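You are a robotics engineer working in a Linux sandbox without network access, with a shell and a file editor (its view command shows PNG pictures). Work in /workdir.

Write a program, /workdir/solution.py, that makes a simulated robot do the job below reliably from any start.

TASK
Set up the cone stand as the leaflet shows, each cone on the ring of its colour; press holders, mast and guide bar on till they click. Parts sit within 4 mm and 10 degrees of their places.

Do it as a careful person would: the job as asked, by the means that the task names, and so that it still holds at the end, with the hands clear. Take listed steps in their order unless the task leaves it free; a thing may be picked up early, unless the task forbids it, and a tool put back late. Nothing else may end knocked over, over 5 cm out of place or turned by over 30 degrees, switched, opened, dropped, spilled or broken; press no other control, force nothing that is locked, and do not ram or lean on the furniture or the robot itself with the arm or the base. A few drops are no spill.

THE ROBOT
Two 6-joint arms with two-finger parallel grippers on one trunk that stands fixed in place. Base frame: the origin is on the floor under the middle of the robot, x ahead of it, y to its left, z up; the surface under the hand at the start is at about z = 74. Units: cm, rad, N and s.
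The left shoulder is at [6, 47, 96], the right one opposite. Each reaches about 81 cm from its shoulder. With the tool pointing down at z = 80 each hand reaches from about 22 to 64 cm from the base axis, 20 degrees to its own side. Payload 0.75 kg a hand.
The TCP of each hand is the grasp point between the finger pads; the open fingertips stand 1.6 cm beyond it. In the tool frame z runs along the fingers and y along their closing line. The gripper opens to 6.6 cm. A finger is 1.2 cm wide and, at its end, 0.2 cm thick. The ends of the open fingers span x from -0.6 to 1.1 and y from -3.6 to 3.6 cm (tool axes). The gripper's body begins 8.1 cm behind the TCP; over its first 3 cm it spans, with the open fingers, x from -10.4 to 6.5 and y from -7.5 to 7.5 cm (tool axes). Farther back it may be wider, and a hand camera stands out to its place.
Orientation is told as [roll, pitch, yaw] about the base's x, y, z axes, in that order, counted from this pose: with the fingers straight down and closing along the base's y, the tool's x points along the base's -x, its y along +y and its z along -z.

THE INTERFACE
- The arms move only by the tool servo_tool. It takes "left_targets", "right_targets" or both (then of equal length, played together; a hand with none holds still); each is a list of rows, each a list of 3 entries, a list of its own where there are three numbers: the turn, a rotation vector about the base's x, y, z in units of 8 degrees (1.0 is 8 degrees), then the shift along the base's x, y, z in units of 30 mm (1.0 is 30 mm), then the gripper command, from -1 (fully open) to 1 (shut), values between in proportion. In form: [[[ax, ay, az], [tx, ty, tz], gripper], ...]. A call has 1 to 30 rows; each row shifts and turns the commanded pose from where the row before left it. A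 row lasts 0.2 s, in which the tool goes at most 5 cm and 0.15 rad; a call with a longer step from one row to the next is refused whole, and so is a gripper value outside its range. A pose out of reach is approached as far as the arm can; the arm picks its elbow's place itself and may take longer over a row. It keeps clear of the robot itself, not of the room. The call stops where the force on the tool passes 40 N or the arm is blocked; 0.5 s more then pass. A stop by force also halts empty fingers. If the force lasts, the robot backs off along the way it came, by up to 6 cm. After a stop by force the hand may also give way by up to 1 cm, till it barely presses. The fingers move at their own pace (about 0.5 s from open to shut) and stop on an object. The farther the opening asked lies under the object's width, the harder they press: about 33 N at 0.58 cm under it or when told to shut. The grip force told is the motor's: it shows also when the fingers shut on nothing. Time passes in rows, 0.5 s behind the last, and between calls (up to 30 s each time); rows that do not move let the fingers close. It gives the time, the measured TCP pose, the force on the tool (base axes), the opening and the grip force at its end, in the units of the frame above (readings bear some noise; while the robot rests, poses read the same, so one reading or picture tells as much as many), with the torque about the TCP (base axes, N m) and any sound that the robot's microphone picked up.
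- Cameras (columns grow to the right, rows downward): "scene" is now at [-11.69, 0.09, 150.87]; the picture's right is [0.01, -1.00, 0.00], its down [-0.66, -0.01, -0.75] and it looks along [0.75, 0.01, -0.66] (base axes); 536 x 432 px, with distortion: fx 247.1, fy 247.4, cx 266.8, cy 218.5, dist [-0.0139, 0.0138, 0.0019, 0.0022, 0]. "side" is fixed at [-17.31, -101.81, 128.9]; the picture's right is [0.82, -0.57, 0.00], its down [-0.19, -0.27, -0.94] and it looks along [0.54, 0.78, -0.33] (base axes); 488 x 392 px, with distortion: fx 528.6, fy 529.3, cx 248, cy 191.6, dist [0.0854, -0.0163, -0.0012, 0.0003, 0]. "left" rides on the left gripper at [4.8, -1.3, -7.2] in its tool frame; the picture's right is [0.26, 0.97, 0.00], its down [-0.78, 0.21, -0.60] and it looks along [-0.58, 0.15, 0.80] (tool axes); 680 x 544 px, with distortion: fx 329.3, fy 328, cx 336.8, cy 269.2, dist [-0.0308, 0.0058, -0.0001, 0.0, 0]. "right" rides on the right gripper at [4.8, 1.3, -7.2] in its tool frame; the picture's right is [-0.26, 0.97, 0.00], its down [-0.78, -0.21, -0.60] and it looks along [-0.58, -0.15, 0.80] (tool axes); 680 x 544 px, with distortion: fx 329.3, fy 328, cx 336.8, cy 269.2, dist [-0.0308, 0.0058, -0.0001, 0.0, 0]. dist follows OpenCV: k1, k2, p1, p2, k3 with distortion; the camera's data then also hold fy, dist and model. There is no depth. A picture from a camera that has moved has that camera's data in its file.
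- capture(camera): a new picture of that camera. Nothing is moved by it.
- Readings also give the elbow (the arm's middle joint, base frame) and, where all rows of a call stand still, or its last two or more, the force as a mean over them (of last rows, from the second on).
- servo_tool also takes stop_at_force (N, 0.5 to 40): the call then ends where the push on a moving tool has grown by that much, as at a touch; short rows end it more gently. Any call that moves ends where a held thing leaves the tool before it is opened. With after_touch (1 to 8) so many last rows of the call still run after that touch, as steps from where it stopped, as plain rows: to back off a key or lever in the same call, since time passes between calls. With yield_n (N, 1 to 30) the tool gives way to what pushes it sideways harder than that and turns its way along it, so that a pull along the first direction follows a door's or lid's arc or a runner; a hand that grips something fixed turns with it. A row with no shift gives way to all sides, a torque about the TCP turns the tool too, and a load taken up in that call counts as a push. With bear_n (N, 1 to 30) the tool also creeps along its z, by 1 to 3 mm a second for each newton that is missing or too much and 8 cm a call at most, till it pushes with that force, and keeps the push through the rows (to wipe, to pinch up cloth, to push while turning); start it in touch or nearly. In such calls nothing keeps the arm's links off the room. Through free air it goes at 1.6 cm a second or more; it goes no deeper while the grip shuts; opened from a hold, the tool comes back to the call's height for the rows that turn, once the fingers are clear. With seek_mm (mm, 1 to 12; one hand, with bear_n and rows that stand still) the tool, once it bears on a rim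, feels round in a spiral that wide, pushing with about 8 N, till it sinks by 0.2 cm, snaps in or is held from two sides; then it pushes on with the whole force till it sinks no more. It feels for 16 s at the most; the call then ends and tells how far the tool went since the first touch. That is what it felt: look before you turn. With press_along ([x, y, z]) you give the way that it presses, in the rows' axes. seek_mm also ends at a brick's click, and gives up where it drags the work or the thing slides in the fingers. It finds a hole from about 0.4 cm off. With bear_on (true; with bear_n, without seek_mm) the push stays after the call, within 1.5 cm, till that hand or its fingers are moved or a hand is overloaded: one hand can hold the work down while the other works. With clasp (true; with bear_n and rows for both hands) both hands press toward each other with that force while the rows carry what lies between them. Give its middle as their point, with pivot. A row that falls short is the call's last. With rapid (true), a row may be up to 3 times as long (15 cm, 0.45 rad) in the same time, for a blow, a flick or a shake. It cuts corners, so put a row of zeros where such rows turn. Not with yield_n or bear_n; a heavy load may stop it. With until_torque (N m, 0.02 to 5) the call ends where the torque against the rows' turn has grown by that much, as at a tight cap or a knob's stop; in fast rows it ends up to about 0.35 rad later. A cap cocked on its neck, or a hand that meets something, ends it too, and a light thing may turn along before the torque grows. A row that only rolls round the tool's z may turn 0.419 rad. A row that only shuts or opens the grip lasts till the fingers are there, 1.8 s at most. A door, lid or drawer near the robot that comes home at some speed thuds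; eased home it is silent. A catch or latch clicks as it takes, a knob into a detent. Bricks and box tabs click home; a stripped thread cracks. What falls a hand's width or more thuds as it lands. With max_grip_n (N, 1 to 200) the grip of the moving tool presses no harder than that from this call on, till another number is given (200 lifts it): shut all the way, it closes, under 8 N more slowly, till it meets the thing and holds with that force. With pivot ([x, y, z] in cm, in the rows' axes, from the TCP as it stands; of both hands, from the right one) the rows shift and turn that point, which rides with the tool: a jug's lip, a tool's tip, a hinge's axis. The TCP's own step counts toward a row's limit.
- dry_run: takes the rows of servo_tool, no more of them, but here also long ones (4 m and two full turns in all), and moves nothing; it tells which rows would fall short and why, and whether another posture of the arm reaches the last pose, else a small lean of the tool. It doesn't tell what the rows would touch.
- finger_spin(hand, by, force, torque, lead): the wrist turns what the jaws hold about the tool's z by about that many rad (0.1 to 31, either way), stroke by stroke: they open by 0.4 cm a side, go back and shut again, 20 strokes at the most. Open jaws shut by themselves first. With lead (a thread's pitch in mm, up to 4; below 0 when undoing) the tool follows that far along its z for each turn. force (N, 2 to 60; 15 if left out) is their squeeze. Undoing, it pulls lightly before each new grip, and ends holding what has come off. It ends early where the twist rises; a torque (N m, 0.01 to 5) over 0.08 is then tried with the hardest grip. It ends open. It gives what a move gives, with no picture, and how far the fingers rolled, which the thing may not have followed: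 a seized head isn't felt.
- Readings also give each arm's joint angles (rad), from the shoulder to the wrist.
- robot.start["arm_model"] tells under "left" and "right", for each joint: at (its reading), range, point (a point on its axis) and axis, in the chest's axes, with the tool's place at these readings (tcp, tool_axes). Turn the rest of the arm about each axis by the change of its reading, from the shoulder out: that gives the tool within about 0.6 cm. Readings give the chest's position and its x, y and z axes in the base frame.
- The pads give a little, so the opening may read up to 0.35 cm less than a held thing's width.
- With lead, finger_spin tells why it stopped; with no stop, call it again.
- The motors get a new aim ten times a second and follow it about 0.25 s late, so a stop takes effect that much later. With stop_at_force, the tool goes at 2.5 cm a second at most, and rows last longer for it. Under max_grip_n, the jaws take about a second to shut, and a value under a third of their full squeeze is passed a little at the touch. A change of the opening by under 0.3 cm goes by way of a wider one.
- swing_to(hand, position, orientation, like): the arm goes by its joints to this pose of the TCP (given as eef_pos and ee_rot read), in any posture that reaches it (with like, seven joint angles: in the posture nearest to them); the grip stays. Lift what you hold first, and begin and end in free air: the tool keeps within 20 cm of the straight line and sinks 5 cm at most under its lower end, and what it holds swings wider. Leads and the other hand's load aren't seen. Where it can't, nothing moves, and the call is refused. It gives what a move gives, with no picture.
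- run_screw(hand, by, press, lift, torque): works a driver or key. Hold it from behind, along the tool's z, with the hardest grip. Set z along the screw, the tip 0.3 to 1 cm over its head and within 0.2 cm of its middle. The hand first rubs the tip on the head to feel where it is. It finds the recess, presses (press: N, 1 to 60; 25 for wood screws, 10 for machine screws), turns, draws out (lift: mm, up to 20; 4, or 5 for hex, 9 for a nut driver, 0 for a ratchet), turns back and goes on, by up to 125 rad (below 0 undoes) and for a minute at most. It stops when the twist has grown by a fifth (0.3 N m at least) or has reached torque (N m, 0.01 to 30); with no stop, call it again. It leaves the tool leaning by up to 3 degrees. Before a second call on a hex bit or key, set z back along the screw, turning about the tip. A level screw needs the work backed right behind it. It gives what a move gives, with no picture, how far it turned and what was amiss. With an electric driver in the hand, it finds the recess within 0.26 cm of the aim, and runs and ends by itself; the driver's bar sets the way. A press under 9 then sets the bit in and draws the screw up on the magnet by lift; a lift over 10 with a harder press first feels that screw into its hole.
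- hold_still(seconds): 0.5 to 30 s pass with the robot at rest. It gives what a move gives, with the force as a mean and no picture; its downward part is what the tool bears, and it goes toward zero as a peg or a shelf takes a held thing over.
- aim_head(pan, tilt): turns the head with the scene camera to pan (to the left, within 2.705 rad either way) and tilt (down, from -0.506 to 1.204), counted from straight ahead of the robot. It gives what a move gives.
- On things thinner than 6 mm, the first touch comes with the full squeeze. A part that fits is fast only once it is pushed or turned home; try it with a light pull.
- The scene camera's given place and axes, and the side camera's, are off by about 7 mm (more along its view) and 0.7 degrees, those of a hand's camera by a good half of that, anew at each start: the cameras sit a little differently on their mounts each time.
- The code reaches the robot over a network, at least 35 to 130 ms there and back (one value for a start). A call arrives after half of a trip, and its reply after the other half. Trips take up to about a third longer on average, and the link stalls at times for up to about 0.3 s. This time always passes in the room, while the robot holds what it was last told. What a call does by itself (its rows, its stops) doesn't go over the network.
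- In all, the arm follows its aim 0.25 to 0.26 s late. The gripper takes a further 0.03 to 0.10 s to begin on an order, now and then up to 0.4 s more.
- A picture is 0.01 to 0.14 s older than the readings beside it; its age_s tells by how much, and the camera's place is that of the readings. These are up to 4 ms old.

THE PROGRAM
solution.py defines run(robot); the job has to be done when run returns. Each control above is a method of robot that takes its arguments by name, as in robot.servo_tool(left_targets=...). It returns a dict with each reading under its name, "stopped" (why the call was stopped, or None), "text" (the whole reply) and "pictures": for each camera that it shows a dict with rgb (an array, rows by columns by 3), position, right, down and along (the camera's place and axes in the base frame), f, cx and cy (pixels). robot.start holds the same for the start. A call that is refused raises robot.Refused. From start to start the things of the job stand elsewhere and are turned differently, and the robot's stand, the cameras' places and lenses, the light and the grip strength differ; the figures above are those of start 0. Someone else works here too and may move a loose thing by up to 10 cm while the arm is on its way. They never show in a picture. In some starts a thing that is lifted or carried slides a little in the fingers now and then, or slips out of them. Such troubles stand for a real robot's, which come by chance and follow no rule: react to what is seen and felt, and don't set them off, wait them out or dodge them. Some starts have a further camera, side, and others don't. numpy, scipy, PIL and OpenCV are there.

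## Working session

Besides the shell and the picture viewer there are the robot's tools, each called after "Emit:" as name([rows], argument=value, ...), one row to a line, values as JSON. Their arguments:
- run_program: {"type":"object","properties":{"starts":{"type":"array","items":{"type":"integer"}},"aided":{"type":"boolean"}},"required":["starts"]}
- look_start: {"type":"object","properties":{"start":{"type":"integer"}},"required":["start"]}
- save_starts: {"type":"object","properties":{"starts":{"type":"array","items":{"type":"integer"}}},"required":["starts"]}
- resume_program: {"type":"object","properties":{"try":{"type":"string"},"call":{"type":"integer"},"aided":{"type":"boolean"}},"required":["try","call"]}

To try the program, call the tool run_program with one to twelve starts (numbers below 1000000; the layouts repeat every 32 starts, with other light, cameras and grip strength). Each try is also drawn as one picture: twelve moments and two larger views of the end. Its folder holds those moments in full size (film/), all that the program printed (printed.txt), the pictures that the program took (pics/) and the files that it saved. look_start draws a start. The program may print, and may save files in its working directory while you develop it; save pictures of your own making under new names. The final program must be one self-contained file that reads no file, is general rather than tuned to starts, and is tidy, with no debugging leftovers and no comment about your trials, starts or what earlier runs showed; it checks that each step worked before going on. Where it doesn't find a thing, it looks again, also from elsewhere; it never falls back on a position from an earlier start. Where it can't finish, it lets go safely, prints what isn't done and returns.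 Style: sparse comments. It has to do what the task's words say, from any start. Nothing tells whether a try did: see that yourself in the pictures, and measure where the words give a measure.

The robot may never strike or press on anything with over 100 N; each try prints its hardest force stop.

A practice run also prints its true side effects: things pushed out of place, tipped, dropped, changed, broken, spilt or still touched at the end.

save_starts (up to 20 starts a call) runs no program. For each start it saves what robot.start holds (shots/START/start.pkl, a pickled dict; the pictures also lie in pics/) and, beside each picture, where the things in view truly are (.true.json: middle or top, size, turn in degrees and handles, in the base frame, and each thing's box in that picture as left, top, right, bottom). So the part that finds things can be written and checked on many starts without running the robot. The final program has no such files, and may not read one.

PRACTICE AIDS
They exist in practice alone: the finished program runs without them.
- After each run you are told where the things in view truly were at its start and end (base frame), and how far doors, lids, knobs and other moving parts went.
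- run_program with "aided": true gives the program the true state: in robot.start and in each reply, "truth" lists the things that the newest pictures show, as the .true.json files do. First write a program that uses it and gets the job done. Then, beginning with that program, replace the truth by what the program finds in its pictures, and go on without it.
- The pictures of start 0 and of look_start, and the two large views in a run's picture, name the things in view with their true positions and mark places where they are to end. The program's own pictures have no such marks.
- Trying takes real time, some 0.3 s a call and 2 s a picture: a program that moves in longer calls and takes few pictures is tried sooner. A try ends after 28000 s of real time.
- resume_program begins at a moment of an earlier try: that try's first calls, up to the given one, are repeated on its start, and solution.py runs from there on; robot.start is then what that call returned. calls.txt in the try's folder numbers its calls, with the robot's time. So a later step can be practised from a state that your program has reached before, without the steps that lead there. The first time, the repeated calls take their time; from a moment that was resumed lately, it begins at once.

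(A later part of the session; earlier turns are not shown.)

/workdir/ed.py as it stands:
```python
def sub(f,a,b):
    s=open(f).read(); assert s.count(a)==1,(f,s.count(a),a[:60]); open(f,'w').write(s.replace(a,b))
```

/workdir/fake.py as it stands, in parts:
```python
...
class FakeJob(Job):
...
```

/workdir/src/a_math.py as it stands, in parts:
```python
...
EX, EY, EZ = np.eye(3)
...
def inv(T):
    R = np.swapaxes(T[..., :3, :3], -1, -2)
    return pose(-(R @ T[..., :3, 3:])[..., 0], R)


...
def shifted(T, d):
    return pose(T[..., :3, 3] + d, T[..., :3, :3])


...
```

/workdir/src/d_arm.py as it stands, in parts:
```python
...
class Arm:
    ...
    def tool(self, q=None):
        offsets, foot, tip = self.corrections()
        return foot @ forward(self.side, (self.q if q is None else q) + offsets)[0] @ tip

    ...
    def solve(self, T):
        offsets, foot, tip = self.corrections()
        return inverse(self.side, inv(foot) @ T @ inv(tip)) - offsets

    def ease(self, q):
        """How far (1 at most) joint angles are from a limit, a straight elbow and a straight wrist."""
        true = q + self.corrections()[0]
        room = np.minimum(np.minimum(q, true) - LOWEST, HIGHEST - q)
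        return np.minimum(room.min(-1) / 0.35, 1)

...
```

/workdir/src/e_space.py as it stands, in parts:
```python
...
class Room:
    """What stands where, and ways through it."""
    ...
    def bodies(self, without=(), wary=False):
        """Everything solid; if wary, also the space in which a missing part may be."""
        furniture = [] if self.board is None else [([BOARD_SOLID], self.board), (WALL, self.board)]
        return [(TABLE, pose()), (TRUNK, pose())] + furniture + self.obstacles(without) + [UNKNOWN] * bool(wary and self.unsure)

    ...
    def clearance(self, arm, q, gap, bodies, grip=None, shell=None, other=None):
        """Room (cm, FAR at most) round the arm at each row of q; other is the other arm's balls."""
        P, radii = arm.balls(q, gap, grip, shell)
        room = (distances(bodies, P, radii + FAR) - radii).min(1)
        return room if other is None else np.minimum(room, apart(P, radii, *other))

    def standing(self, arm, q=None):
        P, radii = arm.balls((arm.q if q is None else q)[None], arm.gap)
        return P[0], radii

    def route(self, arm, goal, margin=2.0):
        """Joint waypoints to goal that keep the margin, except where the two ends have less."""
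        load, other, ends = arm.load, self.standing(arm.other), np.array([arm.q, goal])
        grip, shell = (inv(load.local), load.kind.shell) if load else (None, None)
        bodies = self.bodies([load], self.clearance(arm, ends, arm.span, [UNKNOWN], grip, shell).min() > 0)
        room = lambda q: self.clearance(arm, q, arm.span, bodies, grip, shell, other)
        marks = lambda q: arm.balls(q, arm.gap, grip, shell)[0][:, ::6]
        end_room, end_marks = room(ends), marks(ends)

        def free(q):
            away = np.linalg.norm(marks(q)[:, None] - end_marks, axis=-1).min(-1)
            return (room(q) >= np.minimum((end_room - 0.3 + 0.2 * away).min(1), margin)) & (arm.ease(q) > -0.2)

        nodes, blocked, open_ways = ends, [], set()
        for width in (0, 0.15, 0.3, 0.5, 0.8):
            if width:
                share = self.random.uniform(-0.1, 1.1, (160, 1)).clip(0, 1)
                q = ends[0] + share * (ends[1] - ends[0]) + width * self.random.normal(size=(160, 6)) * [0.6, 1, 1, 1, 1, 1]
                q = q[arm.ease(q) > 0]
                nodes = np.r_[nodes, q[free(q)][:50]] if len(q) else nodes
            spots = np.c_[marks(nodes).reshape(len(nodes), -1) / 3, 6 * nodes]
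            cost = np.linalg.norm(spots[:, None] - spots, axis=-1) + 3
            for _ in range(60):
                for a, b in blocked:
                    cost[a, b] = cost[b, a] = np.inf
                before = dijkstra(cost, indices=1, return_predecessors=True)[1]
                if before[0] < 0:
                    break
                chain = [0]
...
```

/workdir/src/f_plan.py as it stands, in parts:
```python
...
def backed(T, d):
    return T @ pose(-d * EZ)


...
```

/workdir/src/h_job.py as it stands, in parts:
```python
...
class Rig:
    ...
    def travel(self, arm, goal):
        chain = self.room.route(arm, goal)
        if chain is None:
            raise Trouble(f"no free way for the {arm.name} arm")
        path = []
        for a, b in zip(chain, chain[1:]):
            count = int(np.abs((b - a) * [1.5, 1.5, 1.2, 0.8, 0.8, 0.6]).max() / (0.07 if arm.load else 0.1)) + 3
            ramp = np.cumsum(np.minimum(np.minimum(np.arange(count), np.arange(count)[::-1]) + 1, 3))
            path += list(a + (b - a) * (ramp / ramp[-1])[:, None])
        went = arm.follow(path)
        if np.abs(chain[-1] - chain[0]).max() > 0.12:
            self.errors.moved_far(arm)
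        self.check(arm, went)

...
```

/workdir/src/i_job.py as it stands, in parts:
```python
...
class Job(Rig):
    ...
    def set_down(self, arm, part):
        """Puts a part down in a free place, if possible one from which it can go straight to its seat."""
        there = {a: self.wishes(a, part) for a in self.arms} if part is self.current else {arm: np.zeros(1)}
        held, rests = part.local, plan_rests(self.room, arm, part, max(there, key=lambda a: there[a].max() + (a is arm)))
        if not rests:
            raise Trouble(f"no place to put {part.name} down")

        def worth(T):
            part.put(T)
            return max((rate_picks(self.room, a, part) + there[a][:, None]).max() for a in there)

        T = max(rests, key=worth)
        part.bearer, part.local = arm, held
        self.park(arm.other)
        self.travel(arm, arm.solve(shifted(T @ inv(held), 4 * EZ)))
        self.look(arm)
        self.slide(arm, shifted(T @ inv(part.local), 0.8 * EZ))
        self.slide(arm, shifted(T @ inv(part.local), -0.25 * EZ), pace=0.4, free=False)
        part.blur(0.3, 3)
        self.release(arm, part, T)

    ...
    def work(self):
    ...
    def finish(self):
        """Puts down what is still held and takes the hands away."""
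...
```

```bash
cd /workdir && cat src/c_parts.py src/c_models.py && cat fake.py && cat xlib.py && cat t24.py fall.sh mk.sh
```

```text
# ---------------------------------------------------------------- parts and the ways to grip them

PINCH = np.array([0.29, 0, 0.7])


class Kind:
    """A kind of part. Grips are tool poses in the part's frame, turns its symmetries, rests the ways it may lie."""

    def __init__(self, solids, shell, middle, width, length, turns, entry, openings, rests, pinches, clicks=True):
        self.solids, self.shell, self.middle = solids, shell, np.array(middle, float)
        self.width, self.length, self.entry, self.clicks = width, length, entry, clicks
        self.turns, self.round = pose(R=about(2, np.arange(turns) * 2 * np.pi / turns)), turns > 2
        self.wide, self.narrow = openings
        self.rests = [(about(2, heading * DEG) @ about(1, tilt * DEG) @ about(2, roll * DEG), liking)
                      for headings, tilt, roll, liking in rests for heading in headings]
        points, ways, closings, likings = (np.array(a * 2, float) for a in map(list, zip(*pinches)))
        closings[len(pinches):] *= -1
        likings[len(pinches):] -= 0.5 * self.round
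        R = np.stack([np.cross(closings, ways), closings, ways], -1)
        self.grips, self.likings = pose(points - R @ PINCH, R), likings
        self.firm = self.is_firm(self.grips)

    def is_firm(self, grip):
        """Whether the pads, and not just the tips, are on the part."""
        return np.min([s.distance(grip[..., :3, 3] + grip[..., :3, :3] @ PINCH) for s in self.solids], 0) < 0.25

    def differ(self, A, B):
        """The angle between two turns of the part, its symmetries aside."""
        if self.round:
            return angle(A[:, 2], B[:, 2])
        return min(np.linalg.norm(turn_of(A @ T[:3, :3] @ B.T)) for T in self.turns)


def round_pinch(height, slant, liking, heading=0, short=0.0):
    """A pinch on the axis, or so far short of it; slant (degrees) is the fingers' angle from straight down it."""
    R = about(2, heading * DEG)
    return height * EZ - short * R @ EX, R @ about(1, -slant * DEG) @ -EZ, R @ EY, liking


def mast_pinches():
    return [round_pinch(z, slant, -((z - 11) / 8) ** 2 - ((slant - 65) / 60) ** 2 - 3 * short, heading, short)
            for z in (9, 11.5, 14, 16.5, 19) for heading in range(0, 180, 15)
            for slants, short in (((35, 45, 55, 65, 75, 90, 110), 0), ((55, 70, 90), 0.5)) for slant in slants]


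def bar_pinches():
    pinches = [([0, 0, 2.1], -EZ, EX, -3)]
    for y in (0, 2.6, -2.6, 3.4, -3.4, 6.4, -6.4, 10.2, -10.2):
        for slant in range(-60, 61, 10):
            way, liking = about(0, slant * DEG) @ -EZ, -0.3 * abs(y) - abs(slant) / 200
            pinches += [([0, y, 1.25 if y else 1.1], way, EX, liking), ([0, y, 1.25 if y else 0.45], -way, EX, liking - 1)]
            if slant % 20 == 0:
                across = about(2, slant * DEG) @ EX
                pinches.append(([0, y, 1.25], across, EZ, liking - 0.3) if y else ([-0.3, 0, 0.85], across, EZ, liking - 1))
    return pinches


HOLDER_KIND = Kind(
    solids=[frustum(2.4, 2.4, 0, 0.28), frustum(1.93, 1.45, 0.28, 4.2)],
    shell=balls(np.r_[ring(2, 0.3, n=10), ring(1.3, 2.2, n=6), ring(1.1, 3.8, n=6)], 0.45),
    middle=[0, 0, 1.9], width=3.6, length=5.5, turns=24, entry=PIN_HEIGHT, openings=(5.8, 5.0),
    rests=[([0], 0, 0, 1), (range(0, 360, 45), 15, 0, 0.96), (range(0, 360, 30), 29, 0, 0.96),
           (range(0, 360, 20), 103.5, 0, 0.88), ([0], 180, 0, 0.85)],
    pinches=[round_pinch(2.2, slant, -((slant - 33) / 35) ** 2)
             for slant in (0, 15, 25, 35, 42, 49, 56, 65, 90, 115, 140, 170)])

CONE_KIND = Kind(
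    solids=[frustum(2.35, 2.35, 0, 0.8), frustum(2.82, 1.92, 0.8, 9.9), frustum(1.15, 1.05, 9.9, 10.6)],
    shell=balls(np.concatenate([ring(2.2 - 0.1 * z, z, n=9) for z in (0.6, 3, 5.5, 8, 10)]), 0.65),
    middle=[0, 0, 4.9], width=4.8, length=11, turns=24, entry=3.9, openings=(6.6, 6.2), clicks=False,
    rests=[([0], 0, 0, 1), (range(0, 360, 45), 16, 0, 0.92), (range(0, 360, 10), 95.7, 0, 0.98)],
    pinches=[round_pinch(z, slant, -((z - 6.3) / 3.5) ** 2 - ((slant - 50) / 70) ** 2)
             for z in (3.5, 5, 6.5, 8.3) for slant in (0, 20, 35, 45, 55, 65, 75, 85, 100, 112, 122, 131, 140)])

MAST_KIND = Kind(
    solids=[frustum(0.8, 0.8, 0, 3.7), frustum(0.5, 0.5, 3.7, MAST_LENGTH)],
    shell=balls(np.linspace(0.5, MAST_LENGTH - 0.5, 20)[:, None] * EZ, 0.7),
    middle=[0, 0, MAST_LENGTH / 2], width=1.2, length=MAST_LENGTH, turns=2, entry=FOOT_LENGTH, openings=(3.4, 3.0),
    rests=[(range(0, 360, 4), 90, 90, 1)], pinches=mast_pinches())

BAR_KIND = Kind(
    solids=[Solid(both(0.8), both(1.5), (0, 1.65)), Solid(both(0.65), both(13), (0.85, 1.65))],
    shell=np.r_[balls(np.linspace(-12.5, 12.5, 20)[:, None] * EY + 1.2 * EZ, 0.6), balls(block([0], both(0.8), [0.6]), 0.8)],
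    middle=[0, 0, 1.2], width=1.4, length=26, turns=2, entry=TIP_LENGTH, openings=(3.6, 3.4),
    rests=[(range(0, 180, 5), 0, 0, 1), (range(0, 180, 5), 180, 0, 0.97), (range(0, 360, 5), 90, 0, 0.9)],
    pinches=bar_pinches())


class Part:
    """A thing to be fitted. Its pose is kept in the frame of what bears it: a hand, the base or the room."""

    def __init__(self, name, kind, pieces, look):
        self.name, self.kind, self.pieces, self.look = name, kind, pieces, look
        self.bearer = self.local = self.cov = self.seat = None
        self.fitted, self.mishaps = False, 0

    @property
    def known(self):
        return self.local is not None

    @property
    def T(self):
        return self.local if self.bearer is None else self.bearer.frame() @ self.local

    @property
    def middle(self):
        return apply(self.T, self.kind.middle)

    @property
    def loose(self):
        return self.known and self.bearer is None

    def put(self, T, bearer=None):
        self.bearer, self.local = bearer, T if bearer is None else inv(bearer.frame()) @ T

    def blur(self, shift, twist):
        """Adds doubt (cm, degrees) about the middle; cov is that of the origin, in the part's own axes."""
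        more = moved_cov(np.linalg.inv(spread(shift, twist)), -self.kind.middle)
        self.cov = more if self.cov is None else self.cov + more

    def forget(self):
        self.bearer = self.local = self.cov = None
        self.fitted = False


# ---------------------------------------------------------------- shapes

def ring(radius, z=0.0, y=0.0, n=36):
    a = np.arange(n) * 2 * np.pi / n
    return np.c_[radius * np.cos(a), y + radius * np.sin(a), np.full(n, z)]


def lathe(*profile, y=0.0, n=36):
    return np.concatenate([ring(r, z, y, n) for r, z in profile])


def block(xs, ys, zs):
    return np.array([[x, y, z] for x in xs for y in ys for z in zs], float)


def both(a):
    return -a, a


class Solid:
    """A box, or with a taper a frustum round z, that the arms keep clear of."""

    def __init__(self, xs, ys, zs, taper=None):
        low, high = np.array([xs, ys, zs], float).T
        self.middle, self.half, self.taper = (low + high) / 2, np.abs(high - low) / 2, taper

    def distance(self, P):
        P = P - self.middle
        d = np.abs(P) - self.half
        if self.taper is not None:
            d = np.stack([np.hypot(P[..., 0], P[..., 1]) - self.half[0] - self.taper * P[..., 2], d[..., 2]], -1)
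        return np.sqrt((np.maximum(d, 0) ** 2).sum(-1)) + np.minimum(d.max(-1), 0)


def frustum(r0, r1, z0, z1, y=0.0, x=0.0):
    r = (r0 + r1) / 2
    return Solid((x - r, x + r), (y - r, y + r), (z0, z1), (r1 - r0) / (z1 - z0))


def balls(points, radius):
    return np.c_[points, np.full(len(points), radius)]


def rounded(x, y, r, zs):
    corners = block(both(x - r), both(y - r), zs)
    return (corners[:, None] + ring(r, n=12)).reshape(-1, 3)


PIN_Y = dict(zip(COLOURS, (12.0, 4.8, -4.8, -12.0)))
TABLE_Z, BOARD_Z, BASE_Z = 74.0, 75.3, 77.5
PIN_HEIGHT, SOCKET_HEIGHT = 3.8, 2.3
MAST_LENGTH, FOOT_LENGTH, TIP_LENGTH = 25.2, 2.2, 1.0

# The base's frame lies on its top face, with y along the row and the colour tabs toward -x.
BASE = [Piece(block(both(1.0), both(1.2), (0, SOCKET_HEIGHT)), "any", edges=False),
        Piece(block(both(0.425), both(0.625), [SOCKET_HEIGHT]), "darker", facing=EZ)]
BASE_BODY = [Piece(block(both(4.5), both(15.3), (BOARD_Z - BASE_Z, -0.3)), "any")]
BASE_SOLIDS = [Solid(both(4.6), both(15.5), (BOARD_Z - BASE_Z, 0)), Solid(both(1.0), both(1.2), (0, SOCKET_HEIGHT))]
for colour, y in PIN_Y.items():
    BASE += [Piece(ring(3.386, 0, y, 64), colour, "white", EZ),
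             Piece(ring(2.092, 0, y, 48), "white", colour, EZ),
             Piece(block([-4.6], (y - 1.6, y + 1.6), (-0.63, -1.42)), "darker", facing=-EX, weight=0.5),
             Piece(lathe((0.3, 0), (0.3, PIN_HEIGHT), y=y, n=8), "any", edges=False)]
    BASE_SOLIDS.append(frustum(0.3, 0.3, 0, PIN_HEIGHT, y))

# The board with the rests of the mast and the bar; its frame lies in the middle of its top face.
BOARD = [Piece(block(both(15), both(31), (TABLE_Z - BOARD_Z, 0)), "darker")]
BOARD_SOLID = Solid(both(15), both(31), (TABLE_Z - BOARD_Z, 0))
RESTS = [Solid((x - 1.15, x + 1.15), (y - 0.5, y + 0.5), (0, 1.4)) for x, y in ((-5, 6.3), (-5, -8), (-10.8, 8.6), (-10.8, -8.6))]

PLATFORM = [Piece(block((8, 19.5), (y - 8, y + 8), (80, 83.5)), "any") for y in range(-64, 65, 16)]

# The leaflet's frame lies in the middle of its lower edge, with z up its face.
LEAFLET = [Piece(block([0], both(21), (0, 29.7)), "white", facing=-EX)]
LEAFLET_SOLIDS = [Solid((-1, 1.5), both(21.7), (-0.5, 30.2)), Solid((0, 17), both(21.7), (0, 10)), Solid((0, 10), both(21.7), (0, 20))]
LEAFLET_LEAN = 0.48

HOLDER = [Piece(lathe((2.4, 0), (2.4, 0.28), n=48), "dark"),
          Piece(lathe((1.925, 0.28), (1.465, 4.05), (0.7, 4.2)), "dark", weight=0.4),
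          Piece(ring(0.316, 4.2), "darker", facing=EZ)]

# Long parts come in lengths, so that those before the camera count while the rest lies behind it.
MAST = [Piece(block(both(0.4), both(0.6), (0, FOOT_LENGTH)), "dark"),
        Piece(lathe((0.8, FOOT_LENGTH), (0.8, 3.45), (0.6, 3.7)), "dark"),
        Piece(block(both(0.25), both(0.375), (MAST_LENGTH - TIP_LENGTH, MAST_LENGTH)), "steel", weight=0.5)]
MAST += [Piece(lathe((0.5, z), (0.5, z + 4.1), n=24), "steel", weight=0.5) for z in 3.7 + 4.1 * np.arange(5)]

# The bar's frame lies at the mouth of its socket, with y along it.
BAR = [Piece(rounded(0.79, 1.5, 0.3, (0, 1.65)), "dark"),
       Piece(block(both(0.3), both(0.42), [0]), "darker", facing=-EZ, weight=0.3)]
BAR += [Piece(rounded(0.65, 3.3, 0.4, (0.885, 1.55)) + y * EY, "dark") for y in (-9.7, -3.9, 3.9, 9.7)]
BAR += [Piece(ring(0.48, z, y, 24), "lighter", "dark", facing)
        for y in PIN_Y.values() for z, facing in ((1.62, EZ), (0.85, -EZ))]


def cone_model(colour):
    return [Piece(lathe((2.63, 0.81), (2.79, 1.1), (1.94, 9.6), (1.68, 9.9), n=48), colour),
            Piece(lathe((2.345, 0), (2.255, 0.81)), "grey", weight=0.7),
            Piece(lathe((1.14, 9.9), (1.05, 10.6)), "grey", weight=0.7),
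            Piece(ring(0.83, 10.6), "darker", facing=EZ),
            Piece(ring(2.045), "darker", facing=-EZ, weight=0.5)]


def finger_model(gap):
    """The pieces that the hand camera is aligned by, and those that hide things from it."""
    tip = block((-0.198, 0.782), (0, 0.204), [1.59])
    root = np.array([[-2.58, 0.653, -5], [1.606, 1.972, -2.5], [1.606, 0.41, -2.5]])
    seam = (0.96 * root + 0.04 * root.mean(0))[:, None] + 0.1 * np.r_[np.eye(3), -np.eye(3)]
    whole = np.r_[tip, block((-3.0, 2.3), (0.75, 3.0), [-6]), block((-1.7, 1.606), [1.972], [-2.5])]
    heel = np.r_[block((-3.0, 3.1), (0.65, 2.8), (-5.1, -7.5)), block([2.0], (0.5, 2.65), [-3.9])]
    edges, cover = [], []
    for side in (1, -1):
        place = lambda X: (X.reshape(-1, 3) + [0, gap / 2, 0]) * [1, side, 1]
        edges += [Piece(place(np.r_[tip, root]), "black"), Piece(place(seam), "black", edges=False)]
        cover += [Piece(place(whole), "any"), Piece(place(heel), "any")]
    return edges, cover


def find_mount(view, tool, gap):
    """The hand camera's true pose in the tool frame, from the outline of the fingers."""
    view.T = inv(tool) @ view.read
    edges, _ = finger_model(gap)
    prior = spread((0.25, 0.25, 0.6), 0.3, view.T[:3, :3])
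    best = Fit(np.eye(4), prior)
    for along in (0, -0.6, 0.6, -1.2, 1.2, -1.8, 1.8):
        T = best_shift(view, edges, pose(along * view.T[:3, 2]), (), 36)
        fit = fit_model([view], edges, T, prior, reaches=(16, 10, 6, 3, 2, 2), centre=np.eye(4))
        best = max(best, fit, key=lambda f: f.support)
        if best.support > 0.9:
            break
    return inv(best.T) @ view.T, best.support
# kinematic stand-in: checks the planning and the job's logic on all layouts
from dev import *
import types, traceback, warnings; warnings.simplefilter("ignore")
LEAF={0:(17,2,-1),4:(14.5,-1.1,-2),6:(18.1,.4,-9),11:(16,6.3,7),14:(17.4,-1.7,8),17:(13.4,-10.8,5),28:(14.1,-1.4,2),29:(13.1,-.2,0),8:(17.5,3,-10),24:(15,-4.5,6),31:(15.5,-10.6,-1),27:(15.5,.3,4),13:(17.5,-1.9,6),2:(16,0,0)}
def truth_poses(n,seed):
    T=things(n); rng=np.random.default_rng(n*10+seed)
    b=[t for t in T if t['name']=='stand base'][0]['centre']; B=pose([b[0],b[1],77.5]); board=pose([b[0]-5.5,b[1],75.3])
    out=[]
    for t in sorted([t for t in T if t['name']=='cone holder'],key=lambda t:-t['centre'][1]):
        c=np.array(t['centre']); l=c-board[:3,3]; e=np.abs(l[:2])-[15,31]
        d=np.array([np.sign(l[0]),0,0]) if e[0]>e[1] else np.array([0,np.sign(l[1]),0])
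        R=turn(np.cross(EZ,d)*t['tilt']*DEG); out.append(pose(c-R@[0,0,2.1],R))
    C=sorted([t for t in T if t['name']=='overlock cone'],key=lambda t:-t['centre'][1]); assert len(C)==4 and len(out)==4,(n,len(C),len(out))
    if seed%2: C=[C[1],C[0],C[3],C[2]]
    for t in (C[2],C[0],C[3],C[1]):
        R=max((about(2,(t['yaw']+s)*DEG)@about(1,t['tilt']*DEG) for s in (-90,90)),key=lambda R:(R[:2,2]@((t['centre']-board[:3,3])[:2]/[15**2,31**2]))*(1 if seed<2 else rng.normal())); out.append(pose(np.array(t['centre'])-R@[0,0,5.3],R))
    t=[t for t in T if t['name']=='stand mast'][0]; R=about(0,np.pi/2); out.append(pose(np.array(t['centre'])-R@[0,0,12.6],R))
    t=[t for t in T if t['name']=='guide bar'][0]; R=about(2,(t['yaw']+90)*DEG)@about(1,t['tilt']*DEG); out.append(pose(np.array(t['centre'])-R@[0,0,.85],R))
    lf=[t for t in T if 'cone' in t['name'] and t['size'][0]>35 and 'board' not in t['name']]
    x,y,a=LEAF.get(n,(15,0,0)); leaf=pose([b[0]+x,b[1]+y,74],about(2,a*DEG)@about(1,LEAFLET_LEAN))
    if lf:
        R=about(2,(lf[0]['yaw']+90)*DEG); leaf=pose(np.r_[lf[0]['centre'][:2],74]-9.65*R[:,0],R@about(1,LEAFLET_LEAN))
    return B,board,leaf,out
class Fake:
    Refused=Exception
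    def __init__(s,n): s.start=start(n); s.state=dict(s.start); s.rows=0; s.worst=(9,''); s.tag=''
    def servo_tool(s,**k):
        job=s.job; name='left' if 'left_targets' in k else 'right'; arm=getattr(job,name); st=s.state; rows=k[name+'_targets']
        T=s.cmd[name]; qs=[]
        for r,t,g in rows:
            T=nudge(T,np.r_[np.array(t)*3,np.array(r)*8*DEG]); qs.append(inverse(arm.side,T))
        s.cmd[name]=T; s.rows+=len(rows)+3; q=qs[-1]; W=shifted(T,arm.shoulder); gap=3.3*(1-g)
        if gap<.1:
            for p in job.parts:
                if p is arm.load or p.known and min(x.distance(apply(inv(p.T),apply(W,PINCH))) for x in p.kind.solids)<.8: gap={HOLDER_KIND:3.4,CONE_KIND:4.3,MAST_KIND:.9,BAR_KIND:1.2}[p.kind]
        st.update({name+'_eef_pos':W[:3,3],name+'_ee_rot':Rotation.from_matrix(W[:3,:3]@np.diag([-1.,1,-1])).as_euler('xyz'),name+'_joint angles':np.insert(q,2,0),name+'_finger_gap':gap,'stopped':None,'heard':None})
        load=arm.load; room=job.room; u=room.unsure; room.unsure=False
        P,rad=arm.balls(np.array(qs),gap); hb=hand_balls(arm.side,gap); rad[:len(hb)]=hb[:,3]
        near=[p for p in job.parts if p.known and (p is load or p.bearer is arm.other or gap>.1 and arm.opening==0 and p is job.current)]
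        c=(distances(room.bodies(near),P,rad+3)-rad).min(); o=room.standing(arm.other); c2=apart(P,rad,*o).min()+.5
        room.unsure=u
        if min(c,c2)<s.worst[0]: s.worst=(round(float(min(c,c2)),2),s.tag+(' arm' if c2<c else ''))
        return dict(st)
class FakeJob(Job):
    def __init__(s,n,seed):
        r=Fake(n); super().__init__(r); r.job=s; s.truth=truth_poses(n,seed); r.cmd={}; s.notes=[]
        for a in s.arms:
            v=View(r.start['pictures'][a.name]); a.mount=inv(a.told)@v.read; a.q=PARKED.copy(); a.aim=a.q.copy(); r.cmd[a.name]=forward(a.side,a.q)[0]; a.play*=0; a.play_cov*=0
            W=shifted(r.cmd[a.name],a.shoulder)
            r.state.update({a.name+'_eef_pos':W[:3,3],a.name+'_ee_rot':Rotation.from_matrix(W[:3,:3]@np.diag([-1.,1,-1])).as_euler('xyz'),a.name+'_joint angles':np.insert(a.q,2,0)})
    def calibrate(s,a): pass
    def find_base(s):
        B,s.room.board,s.room.leaflet,_=s.truth; s.errors.place_base(B,0,0)
    def search(s,needed):
        for p,T in zip(s.parts,s.truth[3]):
            if not p.known: p.put(T); p.blur(.3,3)
        s.room.unsure=False
    def identify(s,*a): pass
    def review(s): return True
    def press(s,arm,part):
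        s.slide(arm,s.raised(part,0))
        if part.kind.clicks: arm.heard.append('snap')
    def look(s,arm,*w): return types.SimpleNamespace(base=True,found={p:True for p in s.parts})
    def choose_grip(s,part):
        r=super().choose_grip(part); nm=part.name.split()[1][:3]
        s.notes.append(f'{nm}:{r[1].name[0].upper()}{r[0]:.1f}' if r else nm+':NONE'); return r
def tagged(name,note=None):
    f=getattr(Job,name)
    def g(s,*a,**k):
        old=s.robot.tag; s.robot.tag=name+' '+' '.join(x.name for x in a if hasattr(x,'name'))
        try:
            r=f(s,*a,**k)
            if note and r is not False: s.notes.append(note)
            return r
        except Trouble: raise
        except Exception: traceback.print_exc(limit=-3); sys.exit(1)
        finally: s.robot.tag=old
    setattr(FakeJob,name,g)
tagged('take');tagged('insert');tagged('hand_over','HAND');tagged('set_down','DOWN');tagged('watch');tagged('park');tagged('step')
if __name__=='__main__':
    ns=[int(a) for a in sys.argv[1].split(',')] if len(sys.argv)>1 and sys.argv[1]!='all' else range(32); seed=int(sys.argv[2]) if len(sys.argv)>2 else 0
    for n in ns:
        t0=time.process_time(); j=FakeJob(n,seed); import dev; dev.print=lambda *a,**k: j.notes.append('!'+str(a[-1]).replace(' ','_')); j.work(); j.finish()
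        print(n,j.truth[0][:2,3],'OK  ' if all(p.fitted for p in j.parts) else 'FAIL',' '.join(j.notes),'|',j.robot.worst,f'sim {j.robot.rows*.2:.0f} cpu {time.process_time()-t0:.0f}',flush=True)


import pickle, time, traceback, builtins
np.set_printoptions(precision=2,suppress=True,linewidth=170)
LOG=[]; T0=time.time(); SPENT={}; TXT=[]
def say(*a): TXT.append(' '.join(map(str,a)))
def print(*a): say(*a); builtins.print(*a)
class Spy:
    def __init__(s,r): s._r=r; s.start=r.start; s.Refused=r.Refused; s.last=r.start.get('truth') or []; s.cap=None; s.n=0; s.clock=0; s.fmax=0
    def __getattr__(s,n):
        f=getattr(s._r,n)
        def g(**k):
            t=time.time(); rep=f(**k); s.last=rep.get('truth') or s.last; s.n+=1; SPENT[n]=SPENT.get(n,0)+time.time()-t; s.clock=rep.get('clock',s.clock)
            if n=='capture': s.cap=rep
            for h in ('left','right'):
                if h+'_contact_force' in rep: s.fmax=max(s.fmax,np.linalg.norm(rep[h+'_contact_force']))
            if rep.get('heard') or rep.get('stopped'): say('    >> heard',rep.get('heard'),'stopped',rep.get('stopped'))
            if any('out of reach' in key for key in rep): say('    >> out of reach')
            return rep
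        return g
def tr(rig,name,near=None):
    c=[t for t in rig.robot.last if name in t['name']]
    if not c: return None
    t=c[0] if near is None else min(c,key=lambda t:np.linalg.norm(np.array(t['centre'])-near))
    return t['centre'],t['tilt'],t['yaw']
def trp(rig,part):
    if not part.known: return 'unknown'
    n,m={HOLDER_KIND:('holder',2.1),CONE_KIND:('overlock',5.3),MAST_KIND:('mast',12.6),BAR_KIND:('bar',.85)}[part.kind]
    c=apply(part.T,[0,0,m]); t=tr(rig,n,c); b=tr(rig,'stand base'); tilt=round(np.degrees(angle(part.T[:3,2],EZ)))
    if not t: return f'est {c} tilt {tilt}'
    s=f'true {t[0]} tilt {t[1]}/{tilt} err {c-t[0]}'
    return s+(f' base {b[0][:2]} {b[2]} err {rig.errors.x[:2]-b[0][:2]}' if b else '')
def short(p): return p.name.split()[1][:3]
def snap(self,arm,v,cam):
    LOG.append(dict(cam=cam,pic=dict(self.robot.cap['pictures'][cam]),T=v.T,gain=v.gain,tool=arm and arm.tool(),gap=arm and arm.gap,truth=self.robot.last,B=self.errors.frame(),
        parts=[p.T if p.known else None for p in self.parts],arms=[(a.q,a.gap,a.tool(),a.mount) for a in self.arms],x=self.errors.x.copy(),cov=self.errors.cov.copy(),board=self.room.board,leaflet=self.room.leaflet,call=self.robot.n))
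_look=Rig.look; _measure=Rig.measure; _search_model=search_model; FITS=[]
def search_model(*a):
    f=_search_model(*a); FITS.append(f); return f
def measure(self,part,view,arm,doubts):
    FITS.clear(); r=_measure(self,part,view,arm,doubts)
    if r is not None:
        f=max(FITS,key=lambda f:f.support); self.told.append(f"{short(part)}{'+' if r else '-' if part.known else ' LOST'}{f.support:.2f}"[:-3].replace('0.','')+f'{f.support:.2f}'[1:])
    return r
def look(self,arm,*wanted):
    W=arm.tool(); t0=time.process_time(); self.told=[]; before=[(p.T if p.known else None,p.cov) for p in self.parts]; v=_look(self,arm,*wanted); m=between(W,arm.tool())
    say('  look',len(LOG),arm.name,'base',v.base,np.linalg.norm(m[:3]).round(2),np.degrees(np.linalg.norm(m[3:])).round(1),' '.join(self.told),f'{time.process_time()-t0:.1f}s')
    for p in self.parts:
        if p in wanted or p.bearer in self.arms: say('       ',short(p),trp(self,p))
    snap(self,arm,v,arm.name); LOG[-1]['before']=before
    return v
Rig.look=look; Rig.measure=measure
_overview=Rig.overview
def overview(self,*a):
    v=_overview(self,*a); say('  look',len(LOG),'scene'); snap(self,None,v,'scene'); return v
Rig.overview=overview
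_identify=Rig.identify
def identify(self,view,arm):
    old=[p for p in self.parts if p.known]; _identify(self,view,arm)
    for p in self.parts:
        if p.known and p not in old: say('      new',short(p),trp(self,p).split(' base')[0])
Rig.identify=identify
def trace(cls,name,after=None):
    f=getattr(cls,name)
    def g(self,*a,**k):
        d=' '.join(x.name for x in a if hasattr(x,'name'))
        if not after: say(f'[{self.robot.n} t{self.robot.clock:.0f} r{time.time()-T0:.0f}] {name} {d}')
        try: r=f(self,*a,**k)
        except Trouble: raise
        except Exception:
            if name=='step': say(traceback.format_exc(limit=-3))
            raise
        if after:
            s=after(self,r,*a)
            if s: say(f'    {name} {d}:',s)
        return r
    setattr(cls,name,g)
def held(s,r,arm,*a):
    near=arm.load and arm.load.seat is not None and np.linalg.norm(s.offset(arm.load))<7
    return f"F {arm.reply[arm.name+'_contact_force']} gap {arm.gap}"+(f' off {s.offset(arm.load)} '+(trp(s,arm.load) if s.robot.last else '') if near else '')
for n in ('take','hand_over','insert','set_down','search','find_base','inspect','review','finish'): trace(Job,n)
for n in ('slide','centre','press'): trace(Job,n,held)
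trace(Job,'step',lambda s,r:'')
trace(Job,'choose_grip',lambda s,r,p:r and f'{r[0]:.2f} {r[1].name} pinch {apply(r[2],PINCH)} z {r[2][:3,2]} toolz {(p.T@r[2])[:3,2]}')
_run=run
def run(robot):
    spy=Spy(robot)
    try: _run(spy)
    finally:
        for l in LOG: l['pic']['rgb']=cv2.imencode('.png',np.asarray(l['pic']['rgb']))[1]
        pickle.dump(LOG,open('log.pkl','wb')); print(f'sim {spy.clock:.0f} real {time.time()-T0:.0f} cpu {time.process_time():.0f} looks {len(LOG)} fmax {spy.fmax:.0f}'); open('trace.txt','w').write('\n'.join(TXT)+'\n')
from fake import *
_r=Room.route
def route(s,arm,goal,margin=2.):
    c=_r(s,arm,goal,margin)
    if c is None:
        T=arm.tool(); f=lambda T,g:s.clearance(arm,arm.solve(T)[None],g,s.bodies([arm.load]),other=s.standing(arm.other))[0].round(2)
        sys.stderr.write(f'{arm.name} q {np.degrees(arm.q)} ease {arm.ease(arm.q):.2f} tool {T[:3,3]} z {T[:3,2]} gap {arm.gap:.1f} span {arm.span} clear {f(T,arm.gap)} {f(T,arm.span)} back {[float(f(backed(T,d),arm.span)) for d in (2,4,8)]} up {[float(f(shifted(T,d*EZ),arm.span)) for d in (2,4,8)]} easeback {[round(float(arm.ease(arm.solve(backed(T,d)))),2) for d in (2,4,8)]}\n')
    return c
Room.route=route
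for n in (15,17):
    j=FakeJob(n,0); import dev; dev.print=lambda *a:0; j.work(); j.finish()
#!/bin/bash
export OMP_NUM_THREADS=1 OPENBLAS_NUM_THREADS=1
timeout 560 python3 fake.py $(seq -s, 0 2 31) $1 > v/f0.txt 2>&1 & timeout 560 python3 fake.py $(seq -s, 1 2 31) $1 > v/f1.txt 2>&1; wait; cat v/f0.txt v/f1.txt | grep '^[0-9]' | sort -n | sed 's/hol://g' | cut -c1-230 | head -34
#!/bin/bash
# mk.sh -> traced build; mk.sh final -> plain build
if [ "$1" = final ]; then cat src/*.py > solution.py; else cat src/*.py xlib.py $1 > solution.py; fi
python3 -c "import ast;ast.parse(open('solution.py').read())"
```

```bash
cd /workdir && cat > t24.py <<'E'
from fake import *
_r=Room.route
def route(s,arm,goal,*a):
    c=_r(s,arm,goal,*a)
    if c is None:
        load=arm.load; grip, shell = (inv(load.local), load.kind.shell) if load else (None, None)
        for q in (arm.q,goal):
            T=arm.tool(q); f=lambda T,g:s.clearance(arm,arm.solve(T)[None],g,s.bodies([arm.load]),grip,shell,other=s.standing(arm.other))[0].round(2)
            sys.stderr.write(f'{arm.name} q {np.degrees(q).round()} ease {arm.ease(q):.2f} tool {T[:3,3].round(1)} z {T[:3,2].round(2)} clear {f(T,arm.span)} back {[float(f(backed(T,d),arm.span)) for d in (2,4,8)]} up {[float(f(shifted(T,d*EZ),arm.span)) for d in (2,4,8)]} easeup {[round(float(arm.ease(arm.solve(shifted(T,d*EZ)))),2) for d in (2,4,8)]}\n')
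    return c
Room.route=route
for n in (15,17):
    j=FakeJob(n,0); import dev; dev.print=lambda *a:0; j.work(); j.finish()
E
python3 t24.py 2>&1 | tail -12 | cut -c1-260
```

```text
right q [ 29.  36.  79. -24.  91. 140.] ease 1.00 tool [ 46.3 -33.9  87.5] z [-0.15 -0.55 -0.82] clear 3.0 back [3.0, 3.0, 3.0] up [3.0, 3.0, 3.0] easeup [1.0, 1.0, 0.94]
right q [ 36.  42.  58.  27.  55. -50.] ease 1.00 tool [53.  -4.5 92.7] z [ 0.15  0.55 -0.82] clear 2.12 back [1.36, 0.39, 1.81] up [2.53, 2.78, 3.0] easeup [1.0, 1.0, 0.93]
right q [ 29.  36.  79. -24.  91. 140.] ease 1.00 tool [ 46.3 -33.9  87.5] z [-0.15 -0.55 -0.82] clear 3.0 back [3.0, 3.0, 3.0] up [3.0, 3.0, 3.0] easeup [1.0, 1.0, 0.94]
right q [ 36.  42.  58.  27.  55. -50.] ease 1.00 tool [53.  -4.5 92.7] z [ 0.15  0.55 -0.82] clear 2.12 back [1.36, 0.39, 1.81] up [2.53, 2.78, 3.0] easeup [1.0, 1.0, 0.93]
left q [  46.   24.  129. -103.   38.  -35.] ease 1.00 tool [42.7 25.7 81.3] z [ 0.76  0.07 -0.64] clear 3.0 back [3.0, 3.0, 2.38] up [3.0, 3.0, 3.0] easeup [1.0, 1.0, 1.0]
left q [ 30.  43.  37.  44.  75. 118.] ease 0.58 tool [ 53.    4.6 106.4] z [-0.   -0.77 -0.64] clear 1.82 back [3.0, 3.0, 3.0] up [3.0, 3.0, 3.0] easeup [0.17, -0.73, -0.73]
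left q [  46.   24.  129. -103.   38.  -35.] ease 1.00 tool [42.7 25.7 81.3] z [ 0.76  0.07 -0.64] clear 3.0 back [3.0, 3.0, 2.38] up [3.0, 3.0, 3.0] easeup [1.0, 1.0, 1.0]
left q [ 30.  43.  37.  44.  75. 118.] ease 0.58 tool [ 53.    4.6 106.4] z [-0.   -0.77 -0.64] clear 1.82 back [3.0, 3.0, 3.0] up [3.0, 3.0, 3.0] easeup [0.17, -0.73, -0.73]
left q [  46.   24.  129. -103.   38.  -35.] ease 1.00 tool [42.7 25.7 81.3] z [ 0.76  0.07 -0.64] clear 3.0 back [3.0, 3.0, 2.38] up [3.0, 3.0, 3.0] easeup [1.0, 1.0, 1.0]
left q [ 30.  43.  37.  44.  75. 118.] ease 0.58 tool [ 53.    4.6 106.4] z [-0.   -0.77 -0.64] clear 1.82 back [3.0, 3.0, 3.0] up [3.0, 3.0, 3.0] easeup [0.17, -0.73, -0.73]
```

```bash
cd /workdir && cat > /tmp/e.py <<'E'
from ed import sub
f='src/e_space.py'
sub(f,'''    def route(self, arm, goal, margin=2.0):''','''    def route(self, arm, goal, margin):''')
sub(f,'''        nodes, blocked, open_ways = ends, [], set()
        for width in (0, 0.15, 0.3, 0.5, 0.8):
            if width:
                share = self.random.uniform(-0.1, 1.1, (160, 1)).clip(0, 1)
                q = ends[0] + share * (ends[1] - ends[0]) + width * self.random.normal(size=(160, 6)) * [0.6, 1, 1, 1, 1, 1]
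                q = q[arm.ease(q) > 0]
                nodes = np.r_[nodes, q[free(q)][:50]] if len(q) else nodes
''','''        exits = arm.solve(np.concatenate([shifted(backed(arm.tool(ends), d * back), d * np.array(way)) for d in (4, 9, 15)
                                          for back, way in ((1, (0, 0, 0)), (0, EZ), (0.7, 0.7 * EZ), (0, (-0.8, 0, 0.6)))]))
        nodes, blocked, open_ways = ends, [], set()
        for width in (0, 0.15, 0.3, 0.5, 0.8):
            if width:
                share = self.random.uniform(-0.1, 1.1, (160, 1)).clip(0, 1)
                q = ends[0] + share * (ends[1] - ends[0]) + width * self.random.normal(size=(160, 6)) * [0.6, 1, 1, 1, 1, 1]
                q = np.r_[exits, q] if len(nodes) == 2 else q
                q = q[arm.ease(q) > 0]
                nodes = np.r_[nodes, q[free(q)][:55]] if len(q) else nodes
''')
f='src/h_job.py'
sub(f,'''        chain = self.room.route(arm, goal)
        if chain is None:
            raise''','''        for margin in (2.0, 1.3, 0.7):
            chain = self.room.route(arm, goal, margin)
            if chain is not None:
                break
        else:
            raise''')
sub('src/i_job.py','''        T = max(rests, key=worth)
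''','''        T = max(rests, key=worth)
        part.mishaps += 1
''')
E
python3 /tmp/e.py && python3 t24.py 2>&1 | tail -12 | cut -c1-260; ./fall.sh 0
```

```text
0 [58.   0.5] OK   L5.4 R5.2 L5.2 R5.1 red:R5.4 gre:L5.2 blu:L3.1 HAND yel:R2.9 HAND mas:R3.5 gui:L2.0 HAND | (0.3, 'take left the guide bar') sim 487 cpu 9
1 [43.  -9.5] OK   L5.4 R5.4 R5.4 R5.4 gre:L5.4 red:R5.4 yel:R4.1 blu:L3.1 HAND mas:R4.4 gui:R4.7 | (-0.04, 'insert right the guide bar') sim 451 cpu 19
2 [53.  -4.5] OK   L5.4 R5.4 R5.4 L5.2 gre:L5.4 red:R5.1 blu:L2.8 HAND yel:R2.2 HAND mas:R4.6 gui:R3.2 | (0.28, 'take right the guide bar') sim 476 cpu 9
3 [48.   5.5] OK   R5.4 L5.4 L5.4 R5.4 red:R5.3 gre:L5.3 blu:L5.1 yel:R2.8 HAND mas:R4.6 gui:L3.7 | (0.25, 'take left the guide bar') sim 455 cpu 9
4 [53.  -4.5] OK   R5.4 L5.4 R5.4 L5.3 gre:L5.4 red:R5.3 yel:L5.2 blu:L1.6 HAND mas:R4.6 gui:L0.9 | (0.36, 'take right the mast') sim 431 cpu 9
5 [48.   0.5] OK   R5.4 L5.4 L5.4 R5.4 yel:R5.0 blu:L5.1 red:R5.3 gre:L2.4 HAND mas:R4.6 gui:L4.1 | (0.36, 'take right the mast') sim 438 cpu 9
6 [58.   0.5] OK   R5.4 L5.4 L5.1 R5.1 red:R5.4 gre:L5.2 blu:L2.9 HAND yel:R2.9 HAND mas:R3.5 gui:R1.7 HAND | (0.28, 'take right the guide bar') sim 511 cpu 9
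7 [53.   5.5] OK   L5.4 L5.4 R5.4 R5.2 blu:L5.2 gre:L5.2 red:R5.2 yel:R2.9 HAND mas:R4.0 gui:L3.7 | (0.34, 'take right the mast') sim 440 cpu 8
8 [53.   5.5] OK   R5.4 L5.4 L5.4 R5.2 blu:L5.2 gre:L5.4 red:R5.2 yel:R-0.5 HAND mas:R4.0 gui:L3.7 | (0.04, 'take right the yellow cone') sim 451 cpu 8
9 [53.  -9.5] OK   L5.3 R5.4 R5.4 R5.3 gre:L4.8 red:R5.3 yel:R5.1 blu:L3.3 HAND mas:R4.6 gui:R3.7 | (0.27, 'take right the blue cone arm') sim 422 cpu 8
10 [48.  -9.5] OK   R5.4 L5.4 R5.4 R5.4 gre:L5.3 red:R5.4 yel:R5.3 blu:R5.3 mas:R4.6 gui:R4.3 | (-0.03, 'insert right the guide bar') sim 405 cpu 11
11 [58.  -4.5] OK   R5.3 L5.3 R4.7 L4.8 yel:R4.9 red:R4.9 gre:L4.7 blu:R5.1 mas:R4.2 gui:R1.9 | (0.34, 'take right the mast') sim 418 cpu 12
12 [53.  -4.5] OK   R5.4 L5.4 R5.4 L5.3 yel:R5.1 gre:L5.3 red:R5.1 blu:L3.1 HAND mas:R4.6 gui:R3.1 | (0.27, 'take right the blue cone arm') sim 456 cpu 8
13 [53.   5.5] OK   R5.4 L5.4 L5.4 R5.2 blu:L5.2 gre:L5.3 yel:L5.2 red:R1.7 HAND mas:R4.0 gui:L3.4 | (0.31, 'take left the guide bar') sim 430 cpu 7
14 [58.   5.5] OK   L5.4 L5.4 R5.0 R4.4 blu:L4.9 gre:L5.4 red:R4.6 yel:L5.2 mas:L2.2 gui:L1.7 HAND | (0.28, 'take left the guide bar') sim 449 cpu 12
15 [53.   0.5] OK   L5.4 R5.4 L5.4 R5.3 blu:L4.9 gre:L5.4 red:R5.3 yel:L4.9 mas:R4.5 gui:R-9.7 DOWN gui:R2.6 | (-0.21, 'take right the guide bar') sim 457 cpu 12
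16 [53.   0.5] OK   R5.4 L5.4 R5.4 L5.4 blu:L4.9 yel:R4.7 gre:L5.3 red:R5.2 mas:R4.5 gui:L2.8 | (0.31, 'take left the guide bar') sim 413 cpu 9
17 [53.   0.5] OK   R5.4 R5.4 L5.4 L5.4 blu:L4.9 yel:R4.7 gre:L5.3 red:R5.3 mas:R4.5 gui:L-9.0 DOWN gui:L2.5 | (0.16, 'take left the guide bar') sim 442 cpu 10
18 [53.   5.5] OK   L5.4 L5.4 R5.4 R4.9 blu:L5.2 gre:L5.3 red:R5.2 yel:L5.0 mas:R4.0 gui:L3.7 | (0.34, 'take right the mast') sim 397 cpu 8
19 [53.   5.5] OK   L5.4 L5.4 R5.3 R4.1 blu:L5.2 gre:L5.3 red:R5.2 yel:L5.2 mas:R4.0 gui:L3.7 | (0.34, 'take right the mast') sim 411 cpu 8
20 [48.   0.5] OK   L5.4 R5.4 L5.4 R5.4 blu:L5.1 gre:L5.4 red:R5.3 yel:L5.4 mas:R4.6 gui:L2.7 | (-0.01, 'insert left the guide bar') sim 414 cpu 10
21 [58.   0.5] OK   R5.4 L5.4 L5.2 R5.1 red:R5.3 gre:L5.3 blu:R4.8 yel:R3.0 HAND mas:R3.5 gui:L2.0 HAND | (0.27, 'take left the yellow cone arm') sim 458 cpu 7
22 [53.  -4.5] OK   R5.4 L5.4 R5.4 L5.3 yel:R5.1 red:R5.3 gre:L5.3 blu:L3.1 HAND mas:R4.6 gui:R3.5 | (0.36, 'take right the mast') sim 434 cpu 9
23 [53.   5.5] OK   L5.4 R5.5 L5.3 L5.3 blu:L5.2 gre:L5.3 red:R5.2 yel:L5.2 mas:R4.0 gui:L3.7 | (0.34, 'take right the mast') sim 406 cpu 7
24 [53.   5.5] OK   L5.4 R5.4 L5.4 R4.8 blu:L5.2 red:R5.0 gre:L1.6 HAND yel:R3.1 HAND mas:R4.0 gui:L3.7 | (0.34, 'take right the mast') sim 477 cpu 9
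25 [53.   0.5] OK   L5.4 R5.4 L5.4 R5.4 blu:L4.9 gre:L5.4 red:R5.3 yel:L4.9 mas:R4.5 gui:L2.8 | (0.31, 'take left the guide bar') sim 411 cpu 7
26 [53.  -4.5] OK   L5.4 R5.4 L5.2 R5.3 yel:R5.1 red:R5.3 gre:L5.3 blu:L3.1 HAND mas:R4.6 gui:R0.3 | (-0.21, 'take right the guide bar') sim 427 cpu 7
27 [53.   5.5] OK   L5.4 L5.4 R5.4 R5.2 blu:L5.2 gre:L5.3 red:R5.0 yel:R2.0 HAND mas:R4.0 gui:L3.7 | (0.34, 'take right the mast') sim 446 cpu 11
28 [53.  10.5] OK   R5.3 L5.4 L5.3 L5.4 red:R5.3 gre:L5.3 blu:L5.2 yel:R0.3 HAND mas:L3.4 gui:L-9.4 DOWN gui:L4.1 | (-0.07, 'take left the guide bar') sim 450 cpu 9
29 [53.   5.5] OK   L5.4 R5.4 L5.4 R5.2 blu:L5.2 red:R5.0 gre:L2.2 HAND yel:R-0.6 HAND mas:R4.0 gui:L1.5 HAND | (-0.09, 'take right the yellow cone') sim 525 cpu 10
30 [53.   5.5] OK   L5.4 L5.4 R5.4 R5.2 blu:L5.2 gre:L5.3 red:R5.2 yel:R3.1 HAND mas:R4.0 gui:L3.7 | (0.34, 'take right the mast') sim 448 cpu 12
31 [48.   5.5] OK   L5.4 R5.4 L5.4 R5.4 red:R5.3 yel:R4.5 gre:L5.3 blu:L2.7 HAND mas:R4.6 gui:L4.2 | (-0.01, 'insert left the guide bar') sim 439 cpu 12
```

```bash
cd /workdir && ./mk.sh
```

```text
(no output)
```

Emit:
run_program(starts=[0], aided=true)

```text
start 0: the program ran to its end; ended at 593 s after 254 calls; force stops 0; side effects: ts mast is still touched; picture: runs/017_start0/film.png
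truly, at the start (base frame, cm): overlock cone middle [43.2, -35.3, 79.3], turned 91.0 degrees; overlock cone middle [52.7, 30.9, 80.6], turned -54.0 degrees; overlock cone middle [54.6, -34.8, 79.3], turned 179.0 degrees; overlock cone middle [40.7, 39.7, 76.3], turned -165.0 degrees; cone holder middle [64.0, 32.7, 77.0], turned -106.0 degrees; cone holder middle [41.8, 21.5, 77.4], turned 23.0 degrees; cone holder middle [42.5, -24.0, 77.4], turned -57.0 degrees; cone holder middle [65.0, -27.4, 77.4], turned -111.0 degrees; stand mast middle [47.5, 0.6, 76.6], turned -116.0 degrees; guide bar middle [41.7, 0.5, 76.3], turned -90.0 degrees; cone stand board middle [52.5, 0.5, 75.3], turned -90.0 degrees; stand base middle [58.0, 0.5, 78.3], turned -90.0 degrees
truly, at the end (base frame, cm): overlock cone middle [57.8, 12.6, 83.1], turned -64.0 degrees; overlock cone middle [57.8, 5.5, 83.1], turned -9.0 degrees; overlock cone middle [57.8, -4.2, 83.1], turned -49.0 degrees; overlock cone middle [57.8, -11.4, 83.1], turned -64.0 degrees; cone holder middle [57.8, 12.6, 79.6], turned 176.0 degrees; cone holder middle [57.8, 5.4, 79.6], turned -102.0 degrees; cone holder middle [57.9, -4.2, 79.6], turned 95.0 degrees; cone holder middle [57.9, -11.4, 79.6], turned -85.0 degrees; stand mast middle [48.7, 0.2, 92.4], turned 84.0 degrees; guide bar middle [41.7, 0.5, 76.3], turned -90.0 degrees; stand base middle [57.9, 0.6, 78.3], turned -90.0 degrees; cone stand board middle [52.5, 0.5, 75.3], turned -90.0 degrees; cone stand leaflet middle [83.3, 1.8, 87.3], turned -90.0 degrees
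Trouble: the right arm was stopped: out of reach
Trouble: no free way for the right arm
Trouble: no free way for the right arm
Trouble: no free way for the right arm
Trouble: no free way for the right arm
Trouble: no free way for the right arm
Trouble: no free way for the right arm
Trouble: no free way for the right arm
Trouble: no free way for the right arm
Trouble: no free way for the right arm
Trouble: no free way for the right arm
Not fitted: the mast, the guide bar
sim 580 real 788 cpu 65 looks 68 fmax 16
```

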